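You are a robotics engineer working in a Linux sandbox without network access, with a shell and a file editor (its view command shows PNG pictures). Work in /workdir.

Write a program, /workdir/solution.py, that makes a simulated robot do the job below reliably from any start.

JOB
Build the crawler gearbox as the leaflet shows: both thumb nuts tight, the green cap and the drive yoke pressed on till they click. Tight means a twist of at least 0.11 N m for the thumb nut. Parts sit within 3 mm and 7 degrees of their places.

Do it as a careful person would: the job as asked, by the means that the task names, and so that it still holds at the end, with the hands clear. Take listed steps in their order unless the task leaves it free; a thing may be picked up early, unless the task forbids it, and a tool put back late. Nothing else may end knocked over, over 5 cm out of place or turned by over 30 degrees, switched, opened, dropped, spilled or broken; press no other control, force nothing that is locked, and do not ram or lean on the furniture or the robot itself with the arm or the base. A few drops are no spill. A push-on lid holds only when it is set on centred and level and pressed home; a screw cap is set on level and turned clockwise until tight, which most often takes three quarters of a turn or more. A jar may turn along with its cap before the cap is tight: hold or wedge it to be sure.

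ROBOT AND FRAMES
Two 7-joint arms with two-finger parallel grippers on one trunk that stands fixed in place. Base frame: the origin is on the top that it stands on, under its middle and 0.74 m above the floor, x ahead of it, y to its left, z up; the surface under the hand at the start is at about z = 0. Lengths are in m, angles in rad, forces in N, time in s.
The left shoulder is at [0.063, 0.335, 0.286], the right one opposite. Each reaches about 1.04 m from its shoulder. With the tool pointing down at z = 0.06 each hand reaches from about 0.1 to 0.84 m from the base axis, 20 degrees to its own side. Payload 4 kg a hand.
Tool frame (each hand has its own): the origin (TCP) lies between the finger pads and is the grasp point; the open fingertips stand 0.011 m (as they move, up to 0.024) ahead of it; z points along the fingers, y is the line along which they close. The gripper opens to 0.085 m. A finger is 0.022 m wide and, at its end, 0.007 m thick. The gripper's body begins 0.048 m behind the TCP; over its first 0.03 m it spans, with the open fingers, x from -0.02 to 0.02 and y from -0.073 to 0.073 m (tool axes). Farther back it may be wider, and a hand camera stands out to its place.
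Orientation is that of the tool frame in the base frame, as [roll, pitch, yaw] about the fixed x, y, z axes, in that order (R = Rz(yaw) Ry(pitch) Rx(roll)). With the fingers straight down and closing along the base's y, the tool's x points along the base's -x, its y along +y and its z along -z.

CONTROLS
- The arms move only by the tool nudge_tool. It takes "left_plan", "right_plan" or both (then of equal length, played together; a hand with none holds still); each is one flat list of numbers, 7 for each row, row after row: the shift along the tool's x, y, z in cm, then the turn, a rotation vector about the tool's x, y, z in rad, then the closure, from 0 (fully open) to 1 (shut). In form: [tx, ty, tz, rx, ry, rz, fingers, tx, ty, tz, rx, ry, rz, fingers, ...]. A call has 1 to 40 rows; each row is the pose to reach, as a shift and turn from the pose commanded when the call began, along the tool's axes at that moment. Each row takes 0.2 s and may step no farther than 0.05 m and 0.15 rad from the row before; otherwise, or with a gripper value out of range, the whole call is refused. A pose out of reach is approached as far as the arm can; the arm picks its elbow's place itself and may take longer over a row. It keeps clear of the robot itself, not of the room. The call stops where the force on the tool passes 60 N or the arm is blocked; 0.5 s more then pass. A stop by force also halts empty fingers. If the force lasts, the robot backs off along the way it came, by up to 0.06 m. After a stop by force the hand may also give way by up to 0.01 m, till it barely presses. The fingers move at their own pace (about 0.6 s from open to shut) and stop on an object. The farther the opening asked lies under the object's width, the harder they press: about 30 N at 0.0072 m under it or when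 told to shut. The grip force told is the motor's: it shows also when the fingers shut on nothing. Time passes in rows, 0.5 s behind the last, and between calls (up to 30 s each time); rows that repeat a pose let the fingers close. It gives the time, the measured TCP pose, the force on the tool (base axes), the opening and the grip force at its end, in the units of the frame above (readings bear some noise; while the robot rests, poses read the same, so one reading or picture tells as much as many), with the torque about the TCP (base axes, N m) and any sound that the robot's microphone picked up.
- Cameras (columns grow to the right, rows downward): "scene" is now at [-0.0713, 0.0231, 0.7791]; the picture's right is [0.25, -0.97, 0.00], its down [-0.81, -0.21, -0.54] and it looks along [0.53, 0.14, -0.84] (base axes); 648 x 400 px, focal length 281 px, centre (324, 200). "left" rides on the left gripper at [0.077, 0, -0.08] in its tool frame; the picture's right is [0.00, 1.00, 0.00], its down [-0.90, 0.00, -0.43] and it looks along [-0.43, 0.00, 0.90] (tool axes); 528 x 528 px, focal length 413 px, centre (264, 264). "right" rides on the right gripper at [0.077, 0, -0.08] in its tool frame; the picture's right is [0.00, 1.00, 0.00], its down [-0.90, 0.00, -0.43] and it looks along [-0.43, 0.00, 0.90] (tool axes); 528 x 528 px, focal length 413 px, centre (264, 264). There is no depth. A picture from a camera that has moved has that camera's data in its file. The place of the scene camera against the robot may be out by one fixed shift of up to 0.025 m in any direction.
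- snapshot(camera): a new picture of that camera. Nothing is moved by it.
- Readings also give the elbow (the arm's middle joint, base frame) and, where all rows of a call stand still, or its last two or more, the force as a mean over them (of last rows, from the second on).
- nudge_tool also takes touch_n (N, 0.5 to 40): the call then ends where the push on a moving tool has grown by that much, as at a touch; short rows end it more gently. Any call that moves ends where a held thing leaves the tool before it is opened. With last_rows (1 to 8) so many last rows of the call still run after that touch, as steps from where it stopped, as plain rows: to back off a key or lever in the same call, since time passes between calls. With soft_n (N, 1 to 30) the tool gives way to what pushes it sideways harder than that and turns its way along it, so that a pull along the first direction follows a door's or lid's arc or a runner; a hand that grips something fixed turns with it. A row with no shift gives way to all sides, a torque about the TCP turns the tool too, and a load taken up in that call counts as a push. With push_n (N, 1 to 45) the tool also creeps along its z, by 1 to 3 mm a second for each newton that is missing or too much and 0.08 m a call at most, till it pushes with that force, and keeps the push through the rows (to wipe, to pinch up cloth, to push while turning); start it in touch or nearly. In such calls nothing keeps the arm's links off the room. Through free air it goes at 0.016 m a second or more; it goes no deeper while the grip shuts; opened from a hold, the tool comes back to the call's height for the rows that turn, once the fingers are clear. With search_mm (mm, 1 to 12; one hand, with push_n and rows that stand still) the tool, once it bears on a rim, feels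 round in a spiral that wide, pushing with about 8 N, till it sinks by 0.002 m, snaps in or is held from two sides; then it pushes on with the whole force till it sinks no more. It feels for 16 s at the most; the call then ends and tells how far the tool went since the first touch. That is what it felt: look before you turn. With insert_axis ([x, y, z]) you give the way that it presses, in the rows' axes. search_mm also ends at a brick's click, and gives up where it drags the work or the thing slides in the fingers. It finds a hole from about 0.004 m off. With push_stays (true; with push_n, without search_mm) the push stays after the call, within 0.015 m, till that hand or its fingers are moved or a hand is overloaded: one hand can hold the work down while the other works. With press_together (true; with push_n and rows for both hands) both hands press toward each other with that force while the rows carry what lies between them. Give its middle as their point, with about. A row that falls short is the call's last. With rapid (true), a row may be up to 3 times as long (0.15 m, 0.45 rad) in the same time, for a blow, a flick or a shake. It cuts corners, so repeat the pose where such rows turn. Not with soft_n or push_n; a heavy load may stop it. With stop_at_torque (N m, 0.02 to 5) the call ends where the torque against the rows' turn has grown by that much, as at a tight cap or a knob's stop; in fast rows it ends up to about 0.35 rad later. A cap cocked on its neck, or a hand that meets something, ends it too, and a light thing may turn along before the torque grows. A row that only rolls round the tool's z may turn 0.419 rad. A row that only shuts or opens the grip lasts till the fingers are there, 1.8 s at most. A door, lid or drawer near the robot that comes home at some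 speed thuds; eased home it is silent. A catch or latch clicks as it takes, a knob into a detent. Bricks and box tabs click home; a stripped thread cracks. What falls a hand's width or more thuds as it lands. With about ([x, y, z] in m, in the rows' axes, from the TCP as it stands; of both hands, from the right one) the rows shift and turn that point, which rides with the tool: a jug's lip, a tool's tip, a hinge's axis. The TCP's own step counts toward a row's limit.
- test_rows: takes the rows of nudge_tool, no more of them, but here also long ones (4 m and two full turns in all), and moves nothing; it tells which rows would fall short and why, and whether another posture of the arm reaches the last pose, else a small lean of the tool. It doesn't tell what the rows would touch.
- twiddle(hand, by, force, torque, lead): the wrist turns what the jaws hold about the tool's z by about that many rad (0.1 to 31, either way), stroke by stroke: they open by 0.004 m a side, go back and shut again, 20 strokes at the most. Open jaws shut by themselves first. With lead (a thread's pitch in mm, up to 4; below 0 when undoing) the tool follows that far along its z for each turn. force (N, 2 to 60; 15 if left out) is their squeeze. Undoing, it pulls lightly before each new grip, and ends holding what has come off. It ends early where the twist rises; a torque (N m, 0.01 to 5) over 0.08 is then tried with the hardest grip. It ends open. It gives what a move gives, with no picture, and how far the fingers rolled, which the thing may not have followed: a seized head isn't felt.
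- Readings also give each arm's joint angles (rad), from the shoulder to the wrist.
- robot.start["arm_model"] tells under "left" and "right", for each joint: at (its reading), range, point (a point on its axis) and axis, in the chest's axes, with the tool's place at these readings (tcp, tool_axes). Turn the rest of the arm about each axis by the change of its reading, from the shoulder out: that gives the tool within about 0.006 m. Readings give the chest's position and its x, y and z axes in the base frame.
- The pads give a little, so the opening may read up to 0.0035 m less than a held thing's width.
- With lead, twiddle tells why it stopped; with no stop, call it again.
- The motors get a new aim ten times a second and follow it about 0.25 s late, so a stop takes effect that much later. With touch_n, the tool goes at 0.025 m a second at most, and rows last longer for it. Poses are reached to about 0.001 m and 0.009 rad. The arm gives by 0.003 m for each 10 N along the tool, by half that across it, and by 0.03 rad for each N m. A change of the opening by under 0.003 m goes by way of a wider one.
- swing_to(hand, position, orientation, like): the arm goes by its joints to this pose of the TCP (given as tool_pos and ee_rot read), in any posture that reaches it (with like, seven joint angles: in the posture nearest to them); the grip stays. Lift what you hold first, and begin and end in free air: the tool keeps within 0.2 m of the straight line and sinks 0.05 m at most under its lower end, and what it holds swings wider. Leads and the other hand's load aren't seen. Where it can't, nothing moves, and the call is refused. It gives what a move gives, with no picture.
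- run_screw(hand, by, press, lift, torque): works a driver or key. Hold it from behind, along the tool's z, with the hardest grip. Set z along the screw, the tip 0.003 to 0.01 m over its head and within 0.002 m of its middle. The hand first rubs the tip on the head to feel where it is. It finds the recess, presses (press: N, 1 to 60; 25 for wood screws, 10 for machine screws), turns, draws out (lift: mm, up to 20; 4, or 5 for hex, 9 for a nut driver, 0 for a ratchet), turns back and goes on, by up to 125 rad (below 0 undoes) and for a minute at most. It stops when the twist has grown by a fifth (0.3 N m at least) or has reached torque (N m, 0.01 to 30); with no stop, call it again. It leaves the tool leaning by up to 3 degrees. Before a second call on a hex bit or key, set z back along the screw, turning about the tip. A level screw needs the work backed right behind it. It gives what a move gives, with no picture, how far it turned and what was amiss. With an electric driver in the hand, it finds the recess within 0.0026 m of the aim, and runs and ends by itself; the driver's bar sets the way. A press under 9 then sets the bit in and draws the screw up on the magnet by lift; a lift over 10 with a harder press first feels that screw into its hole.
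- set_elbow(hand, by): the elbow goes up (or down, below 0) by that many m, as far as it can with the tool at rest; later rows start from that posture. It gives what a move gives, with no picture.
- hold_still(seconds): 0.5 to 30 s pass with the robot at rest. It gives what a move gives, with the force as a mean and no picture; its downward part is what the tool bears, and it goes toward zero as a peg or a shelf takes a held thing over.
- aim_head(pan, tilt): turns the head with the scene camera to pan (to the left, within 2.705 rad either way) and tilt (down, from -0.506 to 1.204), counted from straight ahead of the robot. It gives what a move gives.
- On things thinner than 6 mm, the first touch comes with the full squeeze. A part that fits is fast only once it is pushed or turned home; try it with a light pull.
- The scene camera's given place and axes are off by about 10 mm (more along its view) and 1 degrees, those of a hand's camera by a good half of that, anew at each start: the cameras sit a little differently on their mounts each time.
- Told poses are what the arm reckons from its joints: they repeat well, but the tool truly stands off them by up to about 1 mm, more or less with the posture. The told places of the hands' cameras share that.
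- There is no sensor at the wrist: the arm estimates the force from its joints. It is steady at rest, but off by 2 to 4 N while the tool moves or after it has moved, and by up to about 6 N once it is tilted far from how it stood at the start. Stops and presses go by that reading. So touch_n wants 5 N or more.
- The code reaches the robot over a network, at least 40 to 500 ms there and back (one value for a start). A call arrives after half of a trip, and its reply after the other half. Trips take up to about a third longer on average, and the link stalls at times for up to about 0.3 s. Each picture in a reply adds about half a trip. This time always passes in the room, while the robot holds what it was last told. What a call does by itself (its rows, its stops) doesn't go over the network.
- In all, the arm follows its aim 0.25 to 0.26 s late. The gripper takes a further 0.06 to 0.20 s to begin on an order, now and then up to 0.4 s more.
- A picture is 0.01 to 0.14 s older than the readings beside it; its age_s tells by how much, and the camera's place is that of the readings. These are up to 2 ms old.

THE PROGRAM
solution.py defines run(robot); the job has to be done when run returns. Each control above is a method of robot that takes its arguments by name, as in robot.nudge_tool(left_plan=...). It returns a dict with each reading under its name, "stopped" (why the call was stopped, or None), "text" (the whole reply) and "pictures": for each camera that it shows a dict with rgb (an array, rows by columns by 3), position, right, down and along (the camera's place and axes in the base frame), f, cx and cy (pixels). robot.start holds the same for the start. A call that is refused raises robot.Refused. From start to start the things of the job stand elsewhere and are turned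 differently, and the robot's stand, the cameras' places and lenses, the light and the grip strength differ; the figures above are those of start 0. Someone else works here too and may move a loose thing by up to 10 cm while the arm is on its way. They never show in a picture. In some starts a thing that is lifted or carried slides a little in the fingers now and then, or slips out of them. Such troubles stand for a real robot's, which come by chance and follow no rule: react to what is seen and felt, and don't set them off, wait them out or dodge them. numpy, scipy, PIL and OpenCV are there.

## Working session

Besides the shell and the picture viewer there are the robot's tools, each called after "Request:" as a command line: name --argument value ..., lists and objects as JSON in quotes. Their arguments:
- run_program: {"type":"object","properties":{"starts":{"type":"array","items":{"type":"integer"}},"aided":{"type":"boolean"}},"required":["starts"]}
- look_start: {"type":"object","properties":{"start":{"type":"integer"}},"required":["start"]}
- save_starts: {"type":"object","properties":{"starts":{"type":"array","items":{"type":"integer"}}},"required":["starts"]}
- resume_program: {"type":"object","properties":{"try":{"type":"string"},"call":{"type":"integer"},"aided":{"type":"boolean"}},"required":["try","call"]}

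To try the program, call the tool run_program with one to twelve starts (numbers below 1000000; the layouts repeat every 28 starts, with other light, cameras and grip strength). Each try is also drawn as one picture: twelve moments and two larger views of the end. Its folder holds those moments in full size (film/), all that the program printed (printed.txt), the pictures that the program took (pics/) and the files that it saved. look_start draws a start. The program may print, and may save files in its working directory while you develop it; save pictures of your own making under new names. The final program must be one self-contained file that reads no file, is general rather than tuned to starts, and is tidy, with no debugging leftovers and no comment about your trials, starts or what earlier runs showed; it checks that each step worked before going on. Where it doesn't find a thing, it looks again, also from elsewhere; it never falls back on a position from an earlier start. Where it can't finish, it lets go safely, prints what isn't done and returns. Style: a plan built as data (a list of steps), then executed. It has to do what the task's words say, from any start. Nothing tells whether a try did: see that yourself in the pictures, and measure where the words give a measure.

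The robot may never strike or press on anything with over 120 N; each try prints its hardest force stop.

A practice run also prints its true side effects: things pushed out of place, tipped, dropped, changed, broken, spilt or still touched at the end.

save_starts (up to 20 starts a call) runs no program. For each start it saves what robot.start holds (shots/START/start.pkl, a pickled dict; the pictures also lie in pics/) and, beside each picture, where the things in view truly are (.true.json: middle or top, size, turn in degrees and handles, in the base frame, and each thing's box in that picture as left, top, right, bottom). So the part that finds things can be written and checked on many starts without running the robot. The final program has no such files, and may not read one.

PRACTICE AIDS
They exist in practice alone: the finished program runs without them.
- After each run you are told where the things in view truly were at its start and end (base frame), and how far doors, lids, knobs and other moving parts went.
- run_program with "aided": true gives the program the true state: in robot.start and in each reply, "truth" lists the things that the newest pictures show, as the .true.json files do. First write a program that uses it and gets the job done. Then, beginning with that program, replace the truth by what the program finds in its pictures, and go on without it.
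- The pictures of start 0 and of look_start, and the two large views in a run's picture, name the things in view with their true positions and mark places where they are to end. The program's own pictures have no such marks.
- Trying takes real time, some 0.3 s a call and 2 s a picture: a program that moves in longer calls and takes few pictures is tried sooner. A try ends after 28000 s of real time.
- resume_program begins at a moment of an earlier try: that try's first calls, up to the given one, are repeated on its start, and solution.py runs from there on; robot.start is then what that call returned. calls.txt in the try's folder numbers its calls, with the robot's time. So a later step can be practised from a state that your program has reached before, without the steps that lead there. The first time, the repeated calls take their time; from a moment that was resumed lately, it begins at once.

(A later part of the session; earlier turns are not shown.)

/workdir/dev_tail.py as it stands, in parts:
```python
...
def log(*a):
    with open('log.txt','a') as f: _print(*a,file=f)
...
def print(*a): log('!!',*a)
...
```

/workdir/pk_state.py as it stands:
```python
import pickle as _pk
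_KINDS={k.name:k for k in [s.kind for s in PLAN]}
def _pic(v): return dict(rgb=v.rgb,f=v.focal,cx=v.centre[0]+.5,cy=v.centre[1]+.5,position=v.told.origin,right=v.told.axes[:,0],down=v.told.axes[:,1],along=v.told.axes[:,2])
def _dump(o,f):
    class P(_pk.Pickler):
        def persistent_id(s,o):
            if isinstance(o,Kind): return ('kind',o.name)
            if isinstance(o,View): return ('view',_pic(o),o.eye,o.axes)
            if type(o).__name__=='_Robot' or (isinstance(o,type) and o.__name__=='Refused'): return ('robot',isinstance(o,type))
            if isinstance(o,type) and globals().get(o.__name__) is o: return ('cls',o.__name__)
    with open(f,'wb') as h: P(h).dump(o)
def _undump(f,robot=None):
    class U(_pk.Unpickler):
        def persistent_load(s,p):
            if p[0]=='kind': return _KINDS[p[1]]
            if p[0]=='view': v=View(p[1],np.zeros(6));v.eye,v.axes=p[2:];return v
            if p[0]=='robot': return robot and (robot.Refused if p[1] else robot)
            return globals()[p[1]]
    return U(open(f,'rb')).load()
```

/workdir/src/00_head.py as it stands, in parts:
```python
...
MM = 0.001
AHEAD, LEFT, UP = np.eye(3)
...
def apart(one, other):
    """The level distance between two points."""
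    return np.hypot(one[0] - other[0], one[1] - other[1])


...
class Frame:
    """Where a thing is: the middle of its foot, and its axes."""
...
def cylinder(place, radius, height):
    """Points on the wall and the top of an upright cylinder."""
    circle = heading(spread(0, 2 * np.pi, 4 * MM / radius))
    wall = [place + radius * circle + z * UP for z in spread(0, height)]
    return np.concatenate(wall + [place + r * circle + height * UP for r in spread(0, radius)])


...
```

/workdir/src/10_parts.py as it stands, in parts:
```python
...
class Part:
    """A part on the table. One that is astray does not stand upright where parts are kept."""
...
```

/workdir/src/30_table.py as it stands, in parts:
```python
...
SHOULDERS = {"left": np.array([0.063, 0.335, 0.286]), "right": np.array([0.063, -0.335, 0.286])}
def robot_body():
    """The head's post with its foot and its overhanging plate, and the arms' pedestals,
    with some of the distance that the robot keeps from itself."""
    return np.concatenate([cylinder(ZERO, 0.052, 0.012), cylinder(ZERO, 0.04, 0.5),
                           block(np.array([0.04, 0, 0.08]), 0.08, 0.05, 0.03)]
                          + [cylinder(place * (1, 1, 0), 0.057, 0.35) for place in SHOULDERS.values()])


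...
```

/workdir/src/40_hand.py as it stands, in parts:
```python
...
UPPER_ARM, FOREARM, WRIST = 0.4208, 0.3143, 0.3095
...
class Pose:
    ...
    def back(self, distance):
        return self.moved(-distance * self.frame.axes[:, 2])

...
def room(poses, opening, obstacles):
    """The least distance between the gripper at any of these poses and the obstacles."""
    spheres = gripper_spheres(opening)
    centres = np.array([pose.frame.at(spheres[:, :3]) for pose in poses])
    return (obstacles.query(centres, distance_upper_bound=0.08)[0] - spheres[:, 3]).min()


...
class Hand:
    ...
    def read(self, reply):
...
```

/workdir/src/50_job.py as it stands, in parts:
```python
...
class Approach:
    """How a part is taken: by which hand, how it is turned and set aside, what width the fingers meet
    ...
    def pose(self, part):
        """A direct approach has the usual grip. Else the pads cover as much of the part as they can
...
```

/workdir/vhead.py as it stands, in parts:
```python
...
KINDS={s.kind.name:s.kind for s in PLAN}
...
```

Request:
run_program --starts '[84,85,86,87,88,89,90,91,92,93,94,97]'

```text
start 84: the program ran to its end; ended at 3315 s after 2095 calls; force stops 0; side effects: none; picture: runs/031_start84/film.png
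truly, at the start (base frame, m): ball bearing middle [0.065, 0.235, 0.004], turned 177.0 degrees; ball bearing middle [0.158, 0.016, 0.004], turned 118.0 degrees; ball bearing middle [0.451, 0.368, 0.004], turned -44.0 degrees; ball bearing middle [0.351, 0.321, 0.004], turned 58.0 degrees; ball bearing middle [0.147, 0.118, 0.004], turned 103.0 degrees; ball bearing middle [0.097, 0.169, 0.004], turned 50.0 degrees; long shaft middle [0.422, 0.029, 0.039], turned -91.0 degrees; short shaft middle [0.422, -0.016, 0.029], turned -91.0 degrees; output shaft middle [0.423, 0.074, 0.034], turned -91.0 degrees; small gear middle [0.151, -0.043, 0.008], turned -12.0 degrees; idler gear middle [0.142, -0.196, 0.008], turned -34.0 degrees; large gear middle [0.243, 0.188, 0.008], turned -24.0 degrees; spur gear middle [0.378, -0.191, 0.006], turned -86.0 degrees; bearing bridge middle [0.356, 0.012, 0.016], turned -90.0 degrees; spacer middle [0.388, -0.286, 0.012], turned 9.0 degrees; spacer middle [0.472, -0.302, 0.012], turned -131.0 degrees
truly, at the end (base frame, m): ball bearing middle [0.065, 0.235, 0.004], turned 177.0 degrees; ball bearing middle [0.351, 0.321, 0.004], turned 58.0 degrees; ball bearing middle [0.155, 0.12, 0.004], turned 104.0 degrees; ball bearing middle [0.097, 0.169, 0.004], turned 50.0 degrees; short shaft middle [0.35, 0.164, 0.023], turned -147.0 degrees; output shaft middle [0.423, 0.074, 0.034], turned -91.0 degrees; small gear middle [0.366, 0.255, 0.008], turned 170.0 degrees; idler gear middle [0.142, -0.196, 0.008], turned -34.0 degrees; large gear middle [0.243, 0.188, 0.008], turned -24.0 degrees; spur gear middle [0.335, -0.165, 0.006], turned -133.0 degrees; bearing bridge middle [0.357, 0.011, 0.016], turned -88.0 degrees; spacer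 middle [0.186, -0.043, 0.012], turned -21.0 degrees; spacer middle [0.472, -0.302, 0.012], turned -131.0 degrees; thumb nut middle [0.293, 0.303, 0.009], turned 49.0 degrees; thumb nut middle [0.17, 0.18, 0.009], turned -131.0 degrees; retaining cap middle [0.26, -0.165, 0.008], turned 58.0 degrees

start 85: the program ran to its end; ended at 3263 s after 2109 calls; force stops 0; side effects: none; picture: runs/031_start85/film.png
truly, at the start (base frame, m): ball bearing middle [0.102, 0.069, 0.004], turned -18.0 degrees; ball bearing middle [0.444, 0.304, 0.004], turned 80.0 degrees; ball bearing middle [0.305, 0.321, 0.004], turned -2.0 degrees; ball bearing middle [0.177, 0.24, 0.004], turned 127.0 degrees; ball bearing middle [0.112, 0.135, 0.004], turned 148.0 degrees; ball bearing middle [0.186, 0.145, 0.004], turned -47.0 degrees; long shaft middle [0.432, 0.185, 0.039], turned -90.0 degrees; short shaft middle [0.432, 0.14, 0.029], turned -90.0 degrees; output shaft middle [0.432, 0.23, 0.034], turned -90.0 degrees; small gear middle [0.36, 0.268, 0.008], turned 147.0 degrees; idler gear middle [0.136, -0.209, 0.008], turned -70.0 degrees; large gear middle [0.097, -0.001, 0.008], turned 119.0 degrees; spur gear middle [0.379, -0.064, 0.006], turned 45.0 degrees; bearing bridge middle [0.371, 0.093, 0.016], turned -90.0 degrees; spacer middle [0.458, 0.062, 0.012], turned -129.0 degrees; spacer middle [0.374, 0.345, 0.012], turned -121.0 degrees
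truly, at the end (base frame, m):

start 86: the program ran to its end; ended at 3313 s after 1739 calls; force stops 0; side effects: none; picture: runs/031_start86/film.png
truly, at the start (base frame, m): ball bearing middle [0.377, -0.102, 0.004], turned -147.0 degrees; ball bearing middle [0.134, 0.025, 0.004], turned 87.0 degrees; ball bearing middle [0.062, 0.145, 0.004], turned 92.0 degrees; ball bearing middle [0.255, 0.14, 0.004], turned 77.0 degrees; ball bearing middle [0.348, 0.258, 0.004], turned 98.0 degrees; ball bearing middle [0.149, 0.074, 0.004], turned 5.0 degrees; long shaft middle [0.382, 0.035, 0.039], turned -90.0 degrees; short shaft middle [0.382, -0.01, 0.029], turned -90.0 degrees; output shaft middle [0.382, 0.08, 0.034], turned -90.0 degrees; small gear middle [0.153, -0.092, 0.008], turned -172.0 degrees; idler gear middle [0.217, -0.285, 0.008], turned -136.0 degrees; large gear middle [0.049, -0.224, 0.008], turned 10.0 degrees; spur gear middle [0.314, -0.272, 0.006], turned -32.0 degrees; bearing bridge middle [0.311, -0.081, 0.016], turned -89.0 degrees; spacer middle [0.047, -0.071, 0.012], turned 117.0 degrees; spacer middle [0.106, -0.092, 0.012], turned 77.0 degrees
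truly, at the end (base frame, m): ball bearing middle [0.377, -0.102, 0.004], turned -147.0 degrees; ball bearing middle [0.134, 0.025, 0.004], turned 87.0 degrees; ball bearing middle [0.062, 0.145, 0.004], turned 92.0 degrees; ball bearing middle [0.254, 0.14, 0.004], turned 77.0 degrees; ball bearing middle [0.348, 0.258, 0.004], turned 98.0 degrees; ball bearing middle [0.149, 0.074, 0.004], turned 5.0 degrees; long shaft middle [0.395, 0.195, 0.033], turned -130.0 degrees; short shaft middle [0.382, -0.01, 0.029], turned -90.0 degrees; output shaft middle [0.382, 0.08, 0.034], turned -90.0 degrees; small gear middle [0.153, -0.092, 0.008], turned -172.0 degrees; idler gear middle [0.217, -0.285, 0.008], turned -136.0 degrees; large gear middle [0.049, -0.224, 0.008], turned 10.0 degrees; spur gear middle [0.314, -0.272, 0.006], turned -32.0 degrees; bearing bridge middle [0.311, -0.081, 0.016], turned -89.0 degrees; spacer middle [0.14, -0.163, 0.012], turned 147.0 degrees; spacer middle [0.324, 0.161, 0.012], turned 157.0 degrees

start 87: the program ran to its end; ended at 3401 s after 1837 calls; force stops 0; side effects: none; picture: runs/031_start87/film.png
truly, at the start (base frame, m): ball bearing middle [0.053, 0.178, 0.004], turned -64.0 degrees; ball bearing middle [0.175, 0.28, 0.004], turned 0.0 degrees; ball bearing middle [-0.004, 0.085, 0.004], turned 22.0 degrees; ball bearing middle [0.382, -0.019, 0.004], turned 75.0 degrees; ball bearing middle [0.201, 0.196, 0.004], turned -139.0 degrees; ball bearing middle [0.131, 0.019, 0.004], turned 5.0 degrees; long shaft middle [0.38, 0.136, 0.039], turned -99.0 degrees; short shaft middle [0.373, 0.091, 0.029], turned -99.0 degrees; output shaft middle [0.386, 0.18, 0.034], turned -99.0 degrees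; small gear middle [0.151, -0.052, 0.008], turned 93.0 degrees; idler gear middle [0.383, -0.249, 0.008], turned 26.0 degrees; large gear middle [0.246, -0.184, 0.008], turned 20.0 degrees; spur gear middle [0.058, -0.083, 0.006], turned -8.0 degrees; bearing bridge middle [0.316, -0.05, 0.016], turned -91.0 degrees; spacer middle [0.41, -0.094, 0.012], turned 91.0 degrees; spacer middle [0.412, -0.188, 0.012], turned 165.0 degrees
truly, at the end (base frame, m):

start 88: the program ran to its end; ended at 3628 s after 2188 calls; force stops 0; side effects: none; picture: runs/031_start88/film.png
truly, at the start (base frame, m): ball bearing middle [0.073, -0.056, 0.004], turned -107.0 degrees; ball bearing middle [0.225, 0.278, 0.004], turned 74.0 degrees; ball bearing middle [0.142, 0.011, 0.004], turned 167.0 degrees; ball bearing middle [0.31, 0.171, 0.004], turned 180.0 degrees; ball bearing middle [0.336, 0.316, 0.004], turned -136.0 degrees; ball bearing middle [0.197, 0.23, 0.004], turned 106.0 degrees; long shaft middle [0.375, 0.069, 0.039], turned -86.0 degrees; short shaft middle [0.378, 0.024, 0.029], turned -86.0 degrees; output shaft middle [0.371, 0.114, 0.034], turned -86.0 degrees; small gear middle [0.115, -0.038, 0.008], turned -179.0 degrees; idler gear middle [0.341, -0.111, 0.008], turned -40.0 degrees; large gear middle [0.113, 0.116, 0.008], turned 163.0 degrees; spur gear middle [0.084, -0.223, 0.006], turned -156.0 degrees; bearing bridge middle [0.31, 0.053, 0.016], turned -90.0 degrees; spacer middle [0.381, 0.192, 0.012], turned -35.0 degrees; spacer middle [0.28, -0.103, 0.012], turned -79.0 degrees
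truly, at the end (base frame, m): ball bearing middle [0.073, -0.056, 0.004], turned -107.0 degrees; ball bearing middle [0.225, 0.278, 0.004], turned 74.0 degrees; ball bearing middle [0.233, 0.223, 0.004], turned 92.0 degrees; ball bearing middle [0.305, 0.195, 0.004], turned 180.0 degrees; ball bearing middle [0.336, 0.316, 0.004], turned -136.0 degrees; ball bearing middle [0.197, 0.23, 0.004], turned 106.0 degrees; long shaft middle [0.375, 0.069, 0.039], turned -86.0 degrees; short shaft middle [0.401, -0.031, 0.004], turned -61.0 degrees; small gear middle [0.115, -0.038, 0.008], turned -179.0 degrees; idler gear middle [0.341, -0.111, 0.008], turned -40.0 degrees; large gear middle [0.113, 0.116, 0.008], turned 163.0 degrees; spur gear middle [0.41, -0.061, 0.006], turned 138.0 degrees; bearing bridge middle [0.324, 0.055, 0.016], turned -106.0 degrees; spacer middle [0.366, 0.196, 0.012], turned -46.0 degrees; spacer middle [0.411, -0.13, 0.012], turned 176.0 degrees; thumb nut middle [0.351, 0.376, 0.009], turned -27.0 degrees

start 89: the program ran to its end; ended at 2700 s after 1385 calls; force stops 0; side effects: none; picture: runs/031_start89/film.png
truly, at the start (base frame, m): ball bearing middle [0.265, 0.057, 0.004], turned 49.0 degrees; ball bearing middle [0.389, 0.059, 0.004], turned 73.0 degrees; ball bearing middle [0.294, 0.19, 0.004], turned 63.0 degrees; ball bearing middle [0.159, -0.066, 0.004], turned 148.0 degrees; ball bearing middle [0.125, 0.132, 0.004], turned 70.0 degrees; ball bearing middle [0.18, 0.296, 0.004], turned -99.0 degrees; long shaft middle [0.468, 0.005, 0.039], turned -88.0 degrees; short shaft middle [0.469, -0.04, 0.029], turned -88.0 degrees; output shaft middle [0.467, 0.05, 0.034], turned -88.0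 degrees; small gear middle [0.348, -0.222, 0.008], turned -136.0 degrees; idler gear middle [0.438, -0.369, 0.008], turned 107.0 degrees; large gear middle [0.176, -0.262, 0.008], turned 164.0 degrees; spur gear middle [0.431, -0.246, 0.006], turned 161.0 degrees; bearing bridge middle [0.398, -0.071, 0.016], turned -96.0 degrees; spacer middle [0.268, -0.366, 0.012], turned -40.0 degrees; thumb nut middle [0.423, 0.159, 0.009], turned -140.0 degrees
truly, at the end (base frame, m): ball bearing middle [0.277, -0.085, 0.049], turned 64.0 degrees; ball bearing middle [0.277, -0.13, 0.049], turned -97.0 degrees; short shaft middle [0.277, -0.085, 0.031], turned -88.0 degrees; idler gear middle [0.277, -0.085, 0.031], turned 108.0 degrees; large gear middle [0.277, -0.13, 0.031], turned 164.0 degrees; spur gear middle [0.278, -0.055, 0.059], turned 161.0 degrees; bearing bridge middle [0.277, -0.092, 0.045], turned -90.0 degrees; thumb nut middle [0.277, -0.175, 0.054], turned -164.0 degrees; thumb nut middle [0.277, -0.01, 0.054], turned 51.0 degrees; retaining cap middle [0.278, -0.055, 0.073], turned -164.0 degrees; drive yoke middle [0.277, -0.13, 0.066], turned -90.0 degrees

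start 90: the program ran to its end; ended at 2678 s after 1230 calls; force stops 0; side effects: none; picture: runs/031_start90/film.png
truly, at the start (base frame, m): ball bearing middle [0.272, 0.139, 0.004], turned -84.0 degrees; ball bearing middle [0.244, 0.361, 0.004], turned 149.0 degrees; ball bearing middle [0.349, 0.221, 0.004], turned -27.0 degrees; ball bearing middle [0.366, 0.14, 0.004], turned -69.0 degrees; ball bearing middle [0.155, 0.006, 0.004], turned -88.0 degrees; ball bearing middle [0.146, 0.105, 0.004], turned -175.0 degrees; long shaft middle [0.4, -0.015, 0.039], turned -96.0 degrees; short shaft middle [0.395, -0.06, 0.029], turned -96.0 degrees; output shaft middle [0.405, 0.029, 0.034], turned -96.0 degrees; small gear middle [0.44, -0.297, 0.008], turned -63.0 degrees; idler gear middle [0.364, -0.264, 0.008], turned 32.0 degrees; large gear middle [0.406, -0.18, 0.008], turned -157.0 degrees; spur gear middle [0.271, -0.243, 0.006], turned -156.0 degrees; bearing bridge middle [0.329, -0.071, 0.016], turned -86.0 degrees; spacer middle [0.302, 0.207, 0.012], turned -138.0 degrees; spacer middle [0.158, -0.239, 0.012], turned -131.0 degrees
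truly, at the end (base frame, m): ball bearing middle [0.227, -0.08, 0.049], turned 149.0 degrees; ball bearing middle [0.227, -0.035, 0.049], turned -26.0 degrees; short shaft middle [0.227, -0.035, 0.031], turned -96.0 degrees; idler gear middle [0.227, -0.035, 0.031], turned 32.0 degrees; large gear middle [0.227, -0.08, 0.031], turned 158.0 degrees; spur gear middle [0.227, -0.005, 0.059], turned -161.0 degrees; bearing bridge middle [0.227, -0.042, 0.045], turned -90.0 degrees; thumb nut middle [0.227, -0.125, 0.054], turned 17.0 degrees; thumb nut middle [0.227, 0.04, 0.054], turned 97.0 degrees; retaining cap middle [0.227, -0.005, 0.073], turned -112.0 degrees; drive yoke middle [0.227, -0.08, 0.066], turned 91.0 degrees

start 91: the program ran to its end; ended at 3093 s after 1933 calls; force stops 0; side effects: none; picture: runs/031_start91/film.png
truly, at the start (base frame, m): ball bearing middle [0.205, 0.17, 0.004], turned 87.0 degrees; ball bearing middle [0.115, 0.07, 0.004], turned 52.0 degrees; ball bearing middle [0.121, -0.014, 0.004], turned -168.0 degrees; ball bearing middle [0.32, 0.117, 0.004], turned -56.0 degrees; ball bearing middle [0.185, 0.28, 0.004], turned 21.0 degrees; ball bearing middle [0.439, -0.056, 0.004], turned -159.0 degrees; long shaft middle [0.384, 0.033, 0.039], turned -93.0 degrees; short shaft middle [0.382, -0.012, 0.029], turned -93.0 degrees; output shaft middle [0.387, 0.078, 0.034], turned -93.0 degrees; small gear middle [0.166, -0.226, 0.008], turned 40.0 degrees; idler gear middle [0.379, -0.081, 0.008], turned -89.0 degrees; large gear middle [0.123, -0.099, 0.008], turned 159.0 degrees; spur gear middle [0.271, -0.243, 0.006], turned 171.0 degrees; bearing bridge middle [0.316, -0.082, 0.016], turned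 -93.0 degrees; spacer middle [0.426, 0.157, 0.012], turned -26.0 degrees; spacer middle [0.036, -0.123, 0.012], turned -63.0 degrees
truly, at the end (base frame, m): ball bearing middle [0.205, 0.171, 0.004], turned 87.0 degrees; ball bearing middle [0.115, 0.07, 0.004], turned 52.0 degrees; ball bearing middle [0.121, -0.014, 0.004], turned -168.0 degrees; ball bearing middle [0.32, 0.117, 0.004], turned -56.0 degrees; ball bearing middle [0.185, 0.28, 0.004], turned 21.0 degrees; ball bearing middle [0.439, -0.056, 0.004], turned -159.0 degrees; long shaft middle [0.125, -0.18, 0.033], turned -158.0 degrees; short shaft middle [0.382, -0.012, 0.029], turned -93.0 degrees; output shaft middle [0.387, 0.078, 0.034], turned -93.0 degrees; small gear middle [0.166, -0.226, 0.008], turned 40.0 degrees; idler gear middle [0.379, -0.081, 0.008], turned -89.0 degrees; large gear middle [0.245, 0.121, 0.008], turned 52.0 degrees; spur gear middle [0.271, -0.243, 0.006], turned 171.0 degrees; bearing bridge middle [0.317, -0.082, 0.016], turned -93.0 degrees; spacer middle [0.426, 0.157, 0.012], turned -26.0 degrees; spacer middle [0.321, 0.06, 0.012], turned -166.0 degrees

start 92: the program ran to its end; ended at 3006 s after 1534 calls; force stops 0; side effects: none; picture: runs/031_start92/film.png
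truly, at the start (base frame, m): ball bearing middle [0.173, 0.039, 0.004], turned 21.0 degrees; ball bearing middle [0.272, 0.345, 0.004], turned 13.0 degrees; ball bearing middle [0.356, 0.169, 0.004], turned 30.0 degrees; ball bearing middle [0.426, 0.192, 0.004], turned -52.0 degrees; ball bearing middle [0.316, 0.26, 0.004], turned 26.0 degrees; ball bearing middle [0.428, 0.315, 0.004], turned 130.0 degrees; long shaft middle [0.464, 0.079, 0.039], turned -93.0 degrees; short shaft middle [0.462, 0.034, 0.029], turned -93.0 degrees; output shaft middle [0.466, 0.124, 0.034], turned -93.0 degrees; small gear middle [0.162, -0.013, 0.008], turned -78.0 degrees; idler gear middle [0.37, -0.239, 0.008], turned 64.0 degrees; large gear middle [0.191, -0.34, 0.008], turned 177.0 degrees; spur gear middle [0.499, -0.281, 0.006], turned 57.0 degrees; bearing bridge middle [0.383, 0.012, 0.016], turned -77.0 degrees; spacer middle [0.47, -0.112, 0.012], turned -19.0 degrees; spacer middle [0.427, 0.247, 0.012], turned 65.0 degrees
truly, at the end (base frame, m): ball bearing middle [0.277, 0.015, 0.049], turned 14.0 degrees; ball bearing middle [0.277, 0.045, 0.049], turned 26.0 degrees; ball bearing middle [0.277, -0.03, 0.049], turned 133.0 degrees; long shaft middle [0.277, 0.045, 0.041], turned -92.0 degrees; short shaft middle [0.277, 0.015, 0.031], turned -97.0 degrees; output shaft middle [0.277, -0.03, 0.036], turned -27.0 degrees; idler gear middle [0.277, 0.015, 0.031], turned 64.0 degrees; large gear middle [0.277, -0.03, 0.031], turned 177.0 degrees; spur gear middle [0.277, 0.046, 0.059], turned 44.0 degrees; bearing bridge middle [0.277, 0.008, 0.045], turned -90.0 degrees; thumb nut middle [0.277, -0.075, 0.054], turned 78.0 degrees; thumb nut middle [0.277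, 0.09, 0.054], turned 40.0 degrees; retaining cap middle [0.277, 0.046, 0.073], turned -172.0 degrees; drive yoke middle [0.277, -0.03, 0.066], turned -89.0 degrees

start 93: the program ran to its end; ended at 4401 s after 2848 calls; force stops 0; side effects: none; picture: runs/031_start93/film.png
truly, at the start (base frame, m): ball bearing middle [0.21, -0.19, 0.004], turned 34.0 degrees; ball bearing middle [0.134, 0.029, 0.004], turned 50.0 degrees; ball bearing middle [0.414, -0.172, 0.004], turned -92.0 degrees; ball bearing middle [0.361, 0.182, 0.004], turned 29.0 degrees; ball bearing middle [0.436, 0.105, 0.004], turned 6.0 degrees; ball bearing middle [0.129, 0.142, 0.004], turned 63.0 degrees; long shaft middle [0.375, 0.035, 0.039], turned -92.0 degrees; short shaft middle [0.373, -0.01, 0.029], turned -92.0 degrees; output shaft middle [0.377, 0.08, 0.034], turned -92.0 degrees; small gear middle [0.147, -0.189, 0.008], turned 158.0 degrees; idler gear middle [0.422, -0.086, 0.008], turned -54.0 degrees; large gear middle [0.282, -0.232, 0.008], turned -143.0 degrees; spur gear middle [0.193, -0.33, 0.006], turned -74.0 degrees; bearing bridge middle [0.307, -0.042, 0.016], turned -92.0 degrees; spacer middle [0.494, -0.242, 0.012], turned 75.0 degrees; spacer middle [0.34, -0.165, 0.012], turned -86.0 degrees
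truly, at the end (base frame, m): 
t')
                              ^^^^^^^^^^^^^^^^^^^^^^^^^^^^^^^^^^^^
RuntimeError: dev time limit

start 94: the program ran to its end; ended at 3139 s after 1960 calls; force stops 0; side effects: none; picture: runs/031_start94/film.png
truly, at the start (base frame, m): ball bearing middle [0.41, -0.172, 0.004], turned -174.0 degrees; ball bearing middle [0.421, 0.147, 0.004], turned -47.0 degrees; ball bearing middle [0.224, 0.002, 0.004], turned -70.0 degrees; ball bearing middle [0.172, 0.033, 0.004], turned 6.0 degrees; ball bearing middle [0.156, -0.122, 0.004], turned -81.0 degrees; ball bearing middle [0.279, 0.071, 0.004], turned 46.0 degrees; long shaft middle [0.446, 0.019, 0.039], turned -104.0 degrees; short shaft middle [0.435, -0.025, 0.029], turned -104.0 degrees; output shaft middle [0.457, 0.063, 0.034], turned -104.0 degrees; small gear middle [0.132, -0.198, 0.008], turned -169.0 degrees; idler gear middle [0.238, -0.374, 0.008], turned -138.0 degrees; large gear middle [0.154, -0.035, 0.008], turned -140.0 degrees; spur gear middle [0.317, -0.303, 0.006], turned 70.0 degrees; bearing bridge middle [0.36, -0.097, 0.016], turned -90.0 degrees; spacer middle [0.248, -0.244, 0.012], turned -158.0 degrees; spacer middle [0.199, 0.07, 0.012], turned 98.0 degrees
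truly, at the end (base frame, m): ball bearing middle [0.41, -0.172, 0.004], turned -174.0 degrees; ball bearing middle [0.421, 0.147, 0.004], turned -47.0 degrees; ball bearing middle [0.365, 0.06, 0.004], turned 25.0 degrees; ball bearing middle [0.172, 0.033, 0.004], turned 6.0 degrees; ball bearing middle [0.156, -0.121, 0.004], turned -80.0 degrees; ball bearing middle [0.284, 0.069, 0.004], turned 57.0 degrees; long shaft middle [0.2, 0.164, 0.033], turned 164.0 degrees; output shaft middle [0.456, 0.063, 0.034], turned -104.0 degrees; small gear middle [0.132, -0.198, 0.008], turned -169.0 degrees; idler gear middle [0.238, -0.374, 0.008], turned -138.0 degrees; large gear middle [0.26, 0.135, 0.008], turned 140.0 degrees; spur gear middle [0.17, -0.045, 0.006], turned 108.0 degrees; bearing bridge middle [0.36, -0.097, 0.016], turned -90.0 degrees; spacer middle [0.279, 0.196, 0.012], turned 129.0 degrees; spacer middle [0.2, 0.09, 0.012], turned 97.0 degrees; thumb nut middle [0.175, 0.238, 0.009], turned 35.0 degrees

start 97: the program ran to its end; ended at 4401 s after 2918 calls; force stops 0; side effects: none; picture: runs/031_start97/film.png
truly, at the start (base frame, m): ball bearing middle [0.268, 0.184, 0.004], turned -161.0 degrees; ball bearing middle [0.334, 0.155, 0.004], turned -26.0 degrees; ball bearing middle [0.147, 0.084, 0.004], turned 14.0 degrees; ball bearing middle [0.192, 0.208, 0.004], turned -155.0 degrees; ball bearing middle [0.27, 0.266, 0.004], turned 152.0 degrees; ball bearing middle [0.043, 0.25, 0.004], turned 37.0 degrees; long shaft middle [0.391, 0.018, 0.039], turned -103.0 degrees; short shaft middle [0.381, -0.026, 0.029], turned -103.0 degrees; output shaft middle [0.401, 0.062, 0.034], turned -103.0 degrees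; small gear middle [0.299, -0.247, 0.008], turned 32.0 degrees; idler gear middle [0.275, -0.189, 0.008], turned -174.0 degrees; large gear middle [0.175, -0.237, 0.008], turned 20.0 degrees; spur gear middle [0.428, -0.299, 0.006], turned 81.0 degrees; bearing bridge middle [0.31, -0.047, 0.016], turned -90.0 degrees; spacer middle [0.28, 0.143, 0.012], turned 177.0 degrees; spacer middle [0.334, -0.173, 0.012], turned 161.0 degrees
truly, at the end (base frame, m): ball bearing middle [0.227, -0.005, 0.049], turned 137.0 degrees; ball bearing middle [0.227, -0.035, 0.049], turned 152.0 degrees; ball bearing middle [0.042, 0.267, 0.004], turned 24.0 degrees; long shaft middle [0.227, -0.005, 0.041], turned -103.0 degrees; short shaft middle [0.227, -0.035, 0.031], turned -100.0 degrees; output shaft middle [0.227, -0.08, 0.036], turned -103.0 degrees; idler gear middle [0.227, -0.035, 0.031], turned -174.0 degrees; large gear middle [0.226, -0.08, 0.031], turned 19.0 degrees; spur gear middle [0.428, -0.299, 0.006], turned 81.0 degrees; bearing bridge middle [0.227, -0.043, 0.045], turned -90.0 degrees; spacer middle [0.227, 0.04, 0.028], turned 161.0 degrees; thumb nut middle [0.138, 0.017, 0.009], turned -62.0 degrees; thumb nut middle [0.147, -0.138, 0.009], turned -68.0 degrees; retaining cap middle [0.375, -0.333, 0.008], turned -4.0 degrees; drive yoke middle [0.23, -0.295, 0.012], turned -118.0 degrees; leaflet middle [0.574, 0.071, 0.133], turned -91.0 degrees
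t')
                              ^^^^^^^^^^^^^^^^^^^^^^^^^^^^^^^^^^^^
RuntimeError: dev time limit
```

```bash
cd /workdir; W=2200 python3 sm.py 031_start97 031_start93 031_start89 031_start90 031_start92; for s in 84 85 86 87 88 91 94; do echo $s $(grep -c "^GOT" runs/031_start$s/log.txt) $(grep "^FAILED" runs/031_start$s/log.txt) $(grep -c leant runs/031_start$s/log.txt); done
```

```text
== 031_start97 
  8: A L h-0.26 l0.25 t0.00 s12 #539; put [197 -224 24] h-0.26 l0.25; 
  12: !did not close on bearing; chk v104 -0.9/0.14/0.00; seek; ex v109[192 207 12]-; ex v116 [206 264 3] t0.00 y0.00 a0; A R h1.57 l0.00 t0.00 s12 aside-5 #865; put [197 220 25] h1.05 l0.00; chk v120 -0.7/0.14/0.00; 
  14: A R h-2.36 l0.25 t0.00 s12 aside5 #981; !did not close on bearing; chk v136 -1.8/0.23/0.00; seek; ex v139[43 249 12]-; A R h-1.31 l0.45 t0.00 s12 aside5 #1249; !did not close on bearing; chk v159 -1.9/0.19/0.00; seek; ex v162[45 251 12]-; ex v167[44 261 4]-; A L h-1.31 l0.65 t0.00 s12 aside5 #1518; LOST [42 261 0]; !left hand did not get there: stopped in ; chk v183 0.1/0.21/0.00; seek; ex v186[43 256 12]-; ex v194[631 419 12]-; !no room to take bearing; chk v204 -1.6/0.17/0.00; seek; ex v207[38 267 12]-; !no room to take bearing; chk v225 -1.9/0.17/0.00; seek; ex v228[41 267 12]-; !no room to take bearing; chk v246 -2.0/0.16/0.00; seek; ex v249[39 266 12]-; !no room to take bearing; chk v267 -2.0/0.21/0.00; seek; ex v270[39 267 12]-; !no room to take bearing; chk v288 -1.5/0.16/0.00; seek; ex v291[39 268 12]-;  if r.get('clock',0)>4400: raise RuntimeError('dev time limit'); RuntimeError: dev time limit;
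== 031_start93 
  0: DROP green cap [162 251 35]; seek; ex v34[166 246 12]-; ex v41 [128 229 7] t3.14 y0.10 a1; A R h1.67 l-0.70 t1.30 s12 #365; put [184 220 28] h0.62 l0.60; seek; ex v46 [175 216 8] t1.57 y-2.55 a1; A R h-2.55 l0.45 t-1.27 s12 #414; put [201 211 25] h-3.07 l-0.82; GOT green cap v49; put [185 209 28] h1.64 l0.00; 
  1: DROP spacer [354 -182 35]; seek; ex v57 [349 -172 12] t0.00 y0.00 a0; GOT spacer v60; put [350 -179 30] h1.57 l0.00; 
  2: DROP long shaft [417 -168 35]; seek; ex v68[414 -149 12]-; ex v75[330 -100 10]-; !long shaft is not seen clearly; seek; ex v86[374 29 12]-; ex v93 [330 -101 4] t1.57 y-1.61 a1; A R h3.10 l0.25 t0.00 s12 END aside-5 #882; LOST [328 -134 4]; !right hand did not get there: stopped in; seek; ex v98[282 -102 12]-; ex v101[329 -102 12]-; ex v108[327 -113 16]-; !long shaft is not seen clearly; seek; ex v119[282 -100 12]-; ex v122[377 30 12]-; ex v129[328 -93 12]-; ex v136[327 -110 12]-; !long shaft is not seen clearly; seek; ex v143[372 40 12]-; ex v150[328 -93 12]-; ex v157[326 -107 16]-; !long shaft is not seen clearly; seek; ex v164[282 -101 12]-; ex v167[370 39 12]-; ex v178[327 -110 12]-; ex v178[-68 55 12]-; !long shaft is not seen clearly; seek; ex v185[374 39 12]-; ex v196[326 -108 12]-; !long shaft is not seen clearly; seek; ex v203[282 -101 12]-; ex v206[368 37 12]-; ex v213[327 -91 12]-; ex v220[327 -109 14]-; !long shaft is not seen clearly; seek; ex v227[282 -101 12]-; ex v230[377 38 12]-; ex v237[328 -94 12]-; ex v244[327 -108 12]-; !long shaft is not seen clearly; seek; ex v251[282 -101 12]-; ex v254[372 31 12]-; ex v261[328 -94 12]-; ex v268[326 -107 12]-; !long shaft is not seen clearly; seek; ex v275[282 -100 12]-; ex v278[377 35 12]-; ex v285[327 -90 12]-; ex v292[327 -109 10]-; !long shaft is not seen clearly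; seek;  if r.get('clock',0)>4400: raise RuntimeError('dev time limit'); RuntimeError: dev time limit;
== 031_start89 
  1: !bearing is not seen clearly; chk v36 0.2/0.19/0.00; seek; ex v41[263 59 12]-; ex v48 [317 69 3] t0.00 y0.00 a0; 
  8: A L h0.00 l0.25 t0.00 s12 #699; put [167 -210 24] h0.00 l0.25; loc v94 0.35/0.74; 
  9: A L h0.26 l0.65 t0.00 s12 aside5 #769; put [166 33 27] h0.26 l0.65; 
  10: A R h0.26 l0.25 t0.00 s12 #829; put [288 -255 27] h0.26 l0.25; 
  14: A R h-0.52 l0.25 t0.00 s12 #1052; put [199 225 27] h-0.52 l0.25; 
  18: slide v162 1.50; !drive yoke does not sit in its place; loc v166 0.40/0.62; 
  19: END call 1379;
== 031_start90 
  8: A R h2.88 l0.25 t0.00 s12 #551; put [365 -227 25] h1.83 l0.25; 
  9: A L h-0.26 l0.25 t0.00 s12 #616; put [183 -224 27] h-0.26 l0.25; slide v88 2.25; slide v89 5.00; 
  14: A L h-0.26 l0.25 t0.00 s12 #859; put [274 225 27] h-0.26 l0.25; 
  15: A R h0.00 l0.25 t0.00 s12 #953; put [139 0 27] h-0.52 l0.25; 
  18: slide v147 -0.75; !drive yoke does not sit in its place; 
  19: END call 1224;
== 031_start92 
  4: S; 
  8: A L h0.52 l0.25 t0.00 s12 #555; put [212 -226 25] h0.52 l0.25; loc v79 0.43/0.74; 
  9: A L h-2.88 l0.25 t0.00 s12 #624; put [397 -134 27] h-2.88 l0.25; 
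  11: LOST [382 12 31]; !left hand did not get there: stopped in ; chk v102 -0.2/0.34/0.08; !bridge is not seen clearly; chk v106 -0.4/0.27/0.09; seek; ex v111 [356 15 4] t0.00 y1.36 a1; A L h-1.78 l-0.30 t0.00 s12 #835; put [383 9 39] h-1.35 l-0.30; chk v113 -0.1/0.29/0.07; 
  13: A L h-0.26 l0.25 t0.00 s12 #954; put [288 225 27] h-0.26 l0.25; 
  16: A R h0.26 l0.25 t0.00 s12 #1151; !thumb nut is not seen clearly; seek; ex v152[112 198 12]-; ex v159 [83 141 8] t0.00 y0.00 a0; 
  18: slide v175 -0.75; !drive yoke does not sit in its place; 
  19: DROP green cap [449 -35 88]; !right hand did not get there: test; seek; ex v191 [450 -35 7] t0.00 y-0.00 a0; END call 1528;
84 11 0
85 12 0
86 6 0
87 9 0
88 9 FAILED short shaft 0
91 8 0
94 9 0
```

```bash
cd /workdir; awk '/^STEP/{p=($2==14)} p' runs/031_start97/log.txt | grep -v "check\|seek" | sed 's/  */ /g' | cut -c1-260 | head -30; echo; grep -h -A6 "approach bearing \[ 4[0-9]\.[0-9] 2[45]" runs/02*_start{13,41,69}/log.txt | sed 's/  */ /g' | cut -c1-200 | head -40
```

```text
STEP 14 output upper bearing call 981
 approach bearing [ 41.2 250.6 0. ] right head -2.36 lean 0.25 turn 0.00 slack 12 aside5 call 981
 located v134 [ 43.2 249.5 0. ] yaw 0.000 shares 0.97 0.99
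!! output upper bearing: the fingers did not close on the bearing
 examined v139 [ 43.2 249.5 12. ] None
 approach bearing [ 43.5 252.9 0. ] right head -1.31 lean 0.45 turn 0.00 slack 12 aside5 call 1249
 located v157 [ 45.8 251.7 0. ] yaw 0.000 shares 0.94 0.96
!! output upper bearing: the fingers did not close on the bearing
 examined v162 [ 45.8 251.7 12. ] None
 examined v167 [ 44.6 261.2 4. ] None
 approach bearing [ 41.4 260.9 0. ] left head -1.31 lean 0.65 turn 0.00 slack 12 aside5 call 1518
 located v181 [ 42.4 261.3 0. ] yaw 0.000 shares 1.00 1.00
 LOST #1542 nudge_tool from [ 42.8 261.4 0. ] to [ 46.3 246. 35. ] 0.0
 #1542 nudge_tool {} t2381 [ 46.3 246. 35. ] F [1.6, 3.0, -0.7] M [-0.54, -0.17, 0.48] w0.0 stopped in row 3: the held thing left the tool
!! output upper bearing: the left hand did not get there: stopped in row 3 (left hand): the held thing left the tool; the commanded pose is now the measured one
 examined v186 [ 43.6 256.8 12. ] None
 examined v194 [631.3 419.9 12. ] None
!! output upper bearing: there is no room to take the bearing
 examined v207 [ 38.8 267.1 12. ] None
!! output upper bearing: there is no room to take the bearing
 examined v228 [ 41.6 267.7 12. ] None
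!! output upper bearing: there is no room to take the bearing
 examined v249 [ 39.4 266.7 12. ] None
!! output upper bearing: there is no room to take the bearing
 examined v270 [ 39.2 267.8 12. ] None
!! output upper bearing: there is no room to take the bearing
 examined v291 [ 39.9 268.2 12. ] None
^^
 File "solution.py", line 1310, in look_around
 hand.glide(pose)

 approach bearing [ 41.7 251.8 0. ] left head -1.31 lean 0.65 turn 0.00 slack 6 call 746
 located v114 [ 42.4 251.7 0. ] yaw 0.000 shares 1.00 1.00
!! output upper bearing: there is no free spot for the bearing
!! output upper bearing: there is no free spot for the bearing
!! output upper bearing: there is no free spot for the bearing
!! output upper bearing: there is no free spot for the bearing
!! output upper bearing: there is no free spot for the bearing
--
 approach bearing [ 41.7 251.6 0. ] right head -2.36 lean 0.25 turn 0.00 slack 12 aside5 call 807
 located v114 [ 43. 249.7 0. ] yaw 0.000 shares 1.00 1.00
 #827 nudge_tool {'touch_n': 6.0} t1368 [166.5 194. 27.6] F [1.0, 0.1, 2.4] M [0.0, 0.09, 0.12] w21.6 stopped in row 12: TOUCH
 foot [-237.8 -56.5 -0. ] left 4.0
 set_down [166.5 194.1 27.6] head -2.88 lean 0.25
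 approach bearing [170. 195. 0.] right head 1.57 lean 0.00 turn 0.00 slack 12 call 830
 located v116 [170.3 194.8 0. ] yaw 0.000 shares 1.00 1.00
```

```bash
cd /workdir; W=9000 python3 sm.py 031_start88 031_start86 031_start91 031_start87 | awk 'length>330 || /==/' | sed 's/ s12//g; s/ y-\?[0-9.]*//g; s/seek; //g; s/ #[0-9]*//g; s/ h-\?[0-9.]*//g' | cut -c1-1000
```

```text
== 031_start88 
  9: DROP short shaft [337 -48 35]; ex v169[302 185 12]-; ex v172 [325 -24 -3] t0.40 a1; SWEPT [325 -24 -3] call 1613; !no room to take short shaft; ex v176[-16 -2 12]-; ex v179 [325 -17 -11] t0.85 a1; SWEPT [325 -17 -11] call 1659; !no room to take short shaft; ex v184[301 185 12]-; ex v187 [327 -23 -1] t0.30 a1; SWEPT [327 -23 -1] call 1715; !no room to take short shaft; ex v192 [329 -24 6] t0.38 a1; A R l0.25 t-1.19; !did not close on short shaft; ex v197[301 185 12]-; ex v200 [328 -24 5] t0.40 a1; SWEPT [328 -24 5] right call 1815; !no room to take short shaft; ex v205[301 185 12]-; ex v208 [329 -12 4] t1.57 a1; A R l0.25 t0.00 END aside-5; !did not close on short shaft; ex v213[301 185 12]-; ex v216 [327 -23 5] t0.40 a1; SWEPT [327 -23 5] right call 1936; !no room to take short shaft; ex v221 [323 -18 -12] t0.80 a1; SWEPT [323 -18 -12] right call 1970; !no room to take short shaft; ex v226[301 185 12]-; ex v229 [326 -24 1] t0.35 a1; A R l0.65 t-1.75; !did not close on short shaft;
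== 031_start86 
  1: A L l0.25 t0.00; !touched something beside driveoke; ex v49[123 -275 12]-; A R l0.65 t0.00; !driveoke is not seen clearly; ex v70[115 -282 12]-; A L l0.45 t0.00 aside5; put [192 -207 28] l0.45; DROP driveoke [399 238 35]; ex v96[394 232 12]-; ex v103 [396 266 8] t1.57 a1; A L l0.25 t-1.27; put [381 -184 24] l-1.02; GOT driveoke v106; put [380 -195 27] l0.00; 
== 031_start91 
  4: DROP driveoke [204 91 34]; ex v107[207 84 12]-; ex v114 [121 107 8] t1.57 a1; A R l0.00 t0.00 aside5; put [154 118 28] l0.00; ex v119 [160 117 8] t1.57 a1; A R l0.45 t-1.27; LOST [156 106 28]; !rightand did not get there: stopped in; ex v124[160 117 12]-; ex v131 [138 159 8] t1.57 a1; A R l-0.70 t1.30; put [124 162 28] l0.60; GOT driveoke v134; put [140 164 27] l0.00; 
  6: LOST [245 120 88]; !rightand did not get there: stopped in; ex v158[263 -62 12]-; ex v165 [249 134 7] t1.57 a1; A R l0.65 t-1.27; put [245 122 32] l-0.62; DROP spacer [289 16 34]; ex v173 [348 52 7] t1.57 a1; A R l0.65 t-1.27; put [308 69 33] l-0.62; GOT spacer v176; put [320 60 30] l0.00; 
== 031_start87 
  4: A L l0.25 t0.00; put [183 -226 27] l0.25; DROP green cap [334 229 35]; ex v99[331 225 12]-; ex v106 [314 262 7] t3.14 a1; A R l0.45 t-1.27; put [311 207 26] l-0.82; ex v111 [313 218 8] t1.57 a1; A R l0.25 t-1.27; put [321 216 24] l-1.02; GOT green cap v114; put [320 210 28] l0.00; 
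  8: DROP short shaft [285 33 33]; ex v164 [286 7 4] t1.57 a1; A R l0.00 t0.00 END aside-5; put [389 -87 23] l0.00; ex v169 [395 -86 4] t1.57 a1; A R l0.65 t-1.57; LOST [395 -109 4]; !rightand did not get there: stopped in; ex v174 [394 -85 4] t1.57 a1; A R l0.45 t-1.57; put [233 322 25] l-1.12; A L l0.25 t0.00; put [322 314 39] l0.25; GOT short shaft v179; put [380 329 51] l0.00; END zoo call 1826;
```

```bash
cd /workdir; awk '/^STEP/{p=($2==1)} p' runs/031_start86/log.txt | grep -v "check\|seek" | sed 's/  */ /g' | cut -c1-220 | head -14; grep -h "touched something\|did not close" runs/02[1-8]_*/log.txt runs/031*/log.txt | sed 's/.*: the//' | sort | uniq -c; grep -h -B1 -A2 "approach drive yoke \[ 12[0-9]\.[0-9] -2[78]" runs/02*/log.txt | sed 's/  */ /g' | cut -c1-160 | head
```

```text
STEP 1 drive yoke call 403
 approach drive yoke [ 122.6 -275. 0. ] left head 0.79 lean 0.25 turn 0.00 slack 12 call 403
 prongs -0.02
 located v46 [ 123.9 -275.7 0. ] yaw -0.021 shares 0.71 0.64
 #416 nudge_tool {'touch_n': 6.0} t805 [ 125.3 -273.9 40.9] F [0.8, -1.0, -0.3] M [0.15, 0.12, -0.21] w28.8 left hand out of reach, approached as far as the arm can: row 6 (row 6: the arm would meet the robot's body; sho
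 #417 nudge_tool {'touch_n': 6.0} t806 [ 125.4 -273.9 41. ] F [0.8, -0.7, -1.1] M [0.1, 0.13, -0.18] w28.8 left hand out of reach, approached as far as the arm can: row 2 (row 2: the arm would meet the robot's body; shor
!! drive yoke: the fingers touched something beside the drive yoke
 examined v49 [ 123.9 -275.7 12. ] None
 approach drive yoke [ 122.5 -274.5 0. ] right head 0.79 lean 0.65 turn 0.00 slack 12 call 662
!! drive yoke: the drive yoke is not seen clearly
 examined v70 [ 115.5 -282. 12. ] None
 approach drive yoke [ 122.8 -275.4 0. ] left head 0.26 lean 0.45 turn 0.00 slack 12 aside5 call 897
 prongs 0.04
 located v88 [ 124. -276. 0.] yaw 0.036 shares 0.76 0.72
     16  fingers did not close on the bearing
      2  fingers did not close on the drive yoke
      3  fingers did not close on the green cap
      2  fingers did not close on the large gear
      1  fingers did not close on the long shaft
      2  fingers did not close on the output shaft
      5  fingers did not close on the short shaft
      1  fingers did not close on the small gear
      8  fingers did not close on the spacer
      3  fingers did not close on the thumb nut
      5  fingers touched something beside the bearing
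      5  fingers touched something beside the drive yoke
      1  fingers touched something beside the green cap
      3  fingers touched something beside the long shaft
      1  fingers touched something beside the output shaft
      2  fingers touched something beside the short shaft
      1  fingers touched something beside the thumb nut
STEP 18 drive yoke call 1188
 approach drive yoke [ 128.7 -275.3 0. ] left head 0.79 lean 0.45 turn 0.00 slack 12 call 1188
!! drive yoke: the drive yoke is not where it was
 approach drive yoke [ 118.6 -274.3 0. ] right head 0.79 lean 0.65 turn 0.00 slack 12 call 1206
--
STEP 1 drive yoke call 316
 approach drive yoke [ 123.4 -275.8 0. ] left head 0.79 lean 0.25 turn 0.00 slack 12 call 316
 prongs -0.01
 located v39 [ 122.2 -275. 0. ] yaw -0.006 shares 0.67 0.76
--
```

```bash
cd /workdir; cat > t43.py <<'E'
from vhead import *
import re
ob=cKDTree(np.concatenate([cylinder(p*(1,1,0),.057,.35) for p in SHOULDERS.values()]));post=cKDTree(robot_body()[np.abs(robot_body()[:,1])<.1])
rows=[]
for f in sorted(glob.glob('runs/0[23]*/log.txt')):
    L=open(f).read().split('\n');A=None
    for i,l in enumerate(L):
        m=re.match(r' approach (.*) \[(.*)\] (left|right) head (\S+) lean (\S+) turn (\S+) slack (\d+)( END)?( aside\S+)?',l)
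        if m and m[6]=='0.00' and abs(float(m[2].split()[2]))<.1:
            k=KINDS[m[1]];rest=[]
            for x in L[i+1:i+12]:
                if x.startswith((' approach','STEP',' seek')): break
                rest.append(x)
            loc=[x for x in rest if x.startswith(' located')]
            if not loc: continue
            p=np.array(loc[0][loc[0].index('[')+1:loc[0].index(']')].split(),float)*MM;lean=float(m[5]);aside=float(m[9][6:])*MM if m[9] else 0
            a=Approach(None,float(m[4]),lean,aside,k.width,k.width+int(m[7])*MM,UP,0,not(lean or aside),False);P=a.pose(Part(k,Frame(p,np.eye(3))))
            r,q=room([P],a.opening,ob),room([P],a.opening,post);w=P.back(WRIST).position;other=SHOULDERS['left' if m[3]=='right' else 'right']
            bad=[re.search('would meet ([^;]*)',x)[1] for x in rest if 'would meet' in x][:1]+[x.split(': ')[-1][12:30] for x in rest if x.startswith('!!')][:1]
            if min(r,q)<.016: rows.append('%s %s %s l%.2f a%d ped %.0f post %.0f w %.0f %s %s'%(k.name[:8],np.round(p[:2]*1000).astype(int),m[3][0],lean,aside*1000,r*1000,q*1000,apart(w,other)*1000,bad,f[5:8]))
for r in sorted(rows,key=lambda r:r.split(']')[0]):print(r)
E
python3 -W ignore t43.py | awk '{k=$0; sub(/ 0[23][0-9]$/,"",k); if(!(k in s)){s[k]=1;print}}' | head -60
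```

```text
bearing [ 42 252] l l0.65 a0 ped 6 post 18 w 401 ['free spot for the '] 024
bearing [ 42 261] l l0.65 a5 ped 1 post 22 w 406 ['ng left the tool; '] 031
bearing [ 43 250] r l0.25 a5 ped 10 post inf w 162 [] 026
bearing [ 43 250] r l0.25 a5 ped 10 post inf w 162 ['did not close on t'] 031
bearing [ 46 252] r l0.45 a5 ped 9 post inf w 221 ['did not close on t'] 031
bearing [ 74 -56] l l0.25 a0 ped inf post 15 w 208 [] 022
bearing [ 74 -56] l l0.25 a0 ped inf post 14 w 209 [] 024
bearing [102  69] r l0.00 a0 ped inf post 12 w 268 [] 024
bearing [116 -54] l l0.00 a0 ped inf post 10 w 286 [''] 026
bearing [116 -55] l l0.00 a0 ped inf post 9 w 285 [] 028
bearing [121 -14] r l0.00 a0 ped inf post 5 w 354 ['ng left the tool ('] 023
bearing [121 -15] r l0.00 a0 ped inf post 4 w 355 [] 024
bearing [122 -15] r l0.00 a0 ped inf post 5 w 355 [] 028
bearing [129  22] l l0.00 a0 ped inf post 12 w 363 [] 023
bearing [131  18] r l0.00 a0 ped inf post 14 w 324 ['ng left the tool ('] 023
bearing [131  19] r l0.00 a0 ped inf post 14 w 323 [] 025
bearing [131  20] r l0.00 a0 ped inf post 14 w 323 [] 024
bearing [132  19] r l0.00 a0 ped inf post 12 w 323 [] 031
bearing [133  24] r l0.00 a0 ped inf post 16 w 319 [] 025
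bearing [133  28] r l0.00 a0 ped inf post 16 w 315 [] 023
bearing [141  10] r l0.00 a0 ped inf post 12 w 334 [] 031
bearing [142  11] r l0.00 a0 ped inf post 13 w 333 [] 022
drive yo [ 122 -275] l l0.25 a0 ped 11 post inf w 160 ["the robot's body", 'touched something '] 028
drive yo [ 124 -275] r l0.65 a0 ped 15 post inf w 512 [] 026
drive yo [ 124 -276] l l0.25 a0 ped 11 post inf w 161 ["the robot's body", 'touched something '] 031
drive yo [ 124 -276] l l0.45 a5 ped 10 post inf w 220 [] 031
drive yo [ 125 -275] r l0.65 a0 ped 15 post inf w 512 [] 028
drive yo [114  -1] r l0.25 a0 ped inf post 13 w 385 [] 028
drive yo [120 -28] r l0.00 a0 ped inf post 4 w 367 [''] 026
drive yo [120 -28] r l0.00 a0 ped inf post 4 w 368 ['ke does not sit in'] 031
green ca [ 102 -444] l l0.65 a0 ped 8 post inf w 207 ["the robot's body", 'touched something '] 022
green ca [ 81 -64] l l0.00 a0 ped inf post 4 w 271 ['ng left the tool; '] 031
idler ge [ 142 -197] l l0.00 a-5 ped 13 post inf w 164 [] 028
idler ge [116   7] r l0.25 a0 ped inf post 14 w 314 [] 028
idler ge [126  45] r l0.00 a0 ped inf post 12 w 297 [] 028
large ge [150  50] l l0.00 a0 ped inf post 13 w 394 [''] 026
large ge [151  49] l l0.00 a0 ped inf post 13 w 394 [] 028
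large ge [154 -31] l l0.00 a0 ped inf post 13 w 317 [] 024
large ge [154 -34] r l0.00 a0 ped inf post 14 w 380 [] 022
large ge [154 -35] r l0.00 a0 ped inf post 15 w 381 [] 031
large ge [97 -3] l l0.45 a0 ped inf post 16 w 305 [] 024
small ge [115 -37] r l0.25 a0 ped inf post 16 w 374 [] 022
small ge [121  36] r l0.00 a0 ped inf post 6 w 305 [] 026
small ge [140 -29] r l0.00 a0 ped inf post 12 w 372 [] 022
small ge [140 -30] r l0.00 a0 ped inf post 12 w 373 [] 024
spacer [ 46 -70] l l0.25 a0 ped inf post 15 w 202 [] 026
spacer [ 47 -72] l l0.25 a0 ped inf post 13 w 191 [] 031
spacer [70  9] l l0.65 a0 ped inf post 5 w 399 [] 025
spacer [70 12] l l0.65 a5 ped inf post 11 w 446 [] 031
spacer [71  9] l l0.65 a0 ped inf post 5 w 399 [] 024
spacer [71  9] l l0.65 a5 ped inf post 10 w 401 [] 028
spacer [72  9] l l0.65 a0 ped inf post 7 w 400 [] 022
thumb nu [103  -9] r l0.25 a0 ped inf post 10 w 363 [] 031
thumb nu [104  -9] r l0.25 a0 ped inf post 11 w 363 [] 028
thumb nu [138  16] r l0.00 a0 ped inf post 16 w 327 [] 026
thumb nu [140   0] r l0.00 a0 ped inf post 15 w 344 [] 028
thumb nu [140   1] r l0.00 a0 ped inf post 15 w 343 [] 031
```

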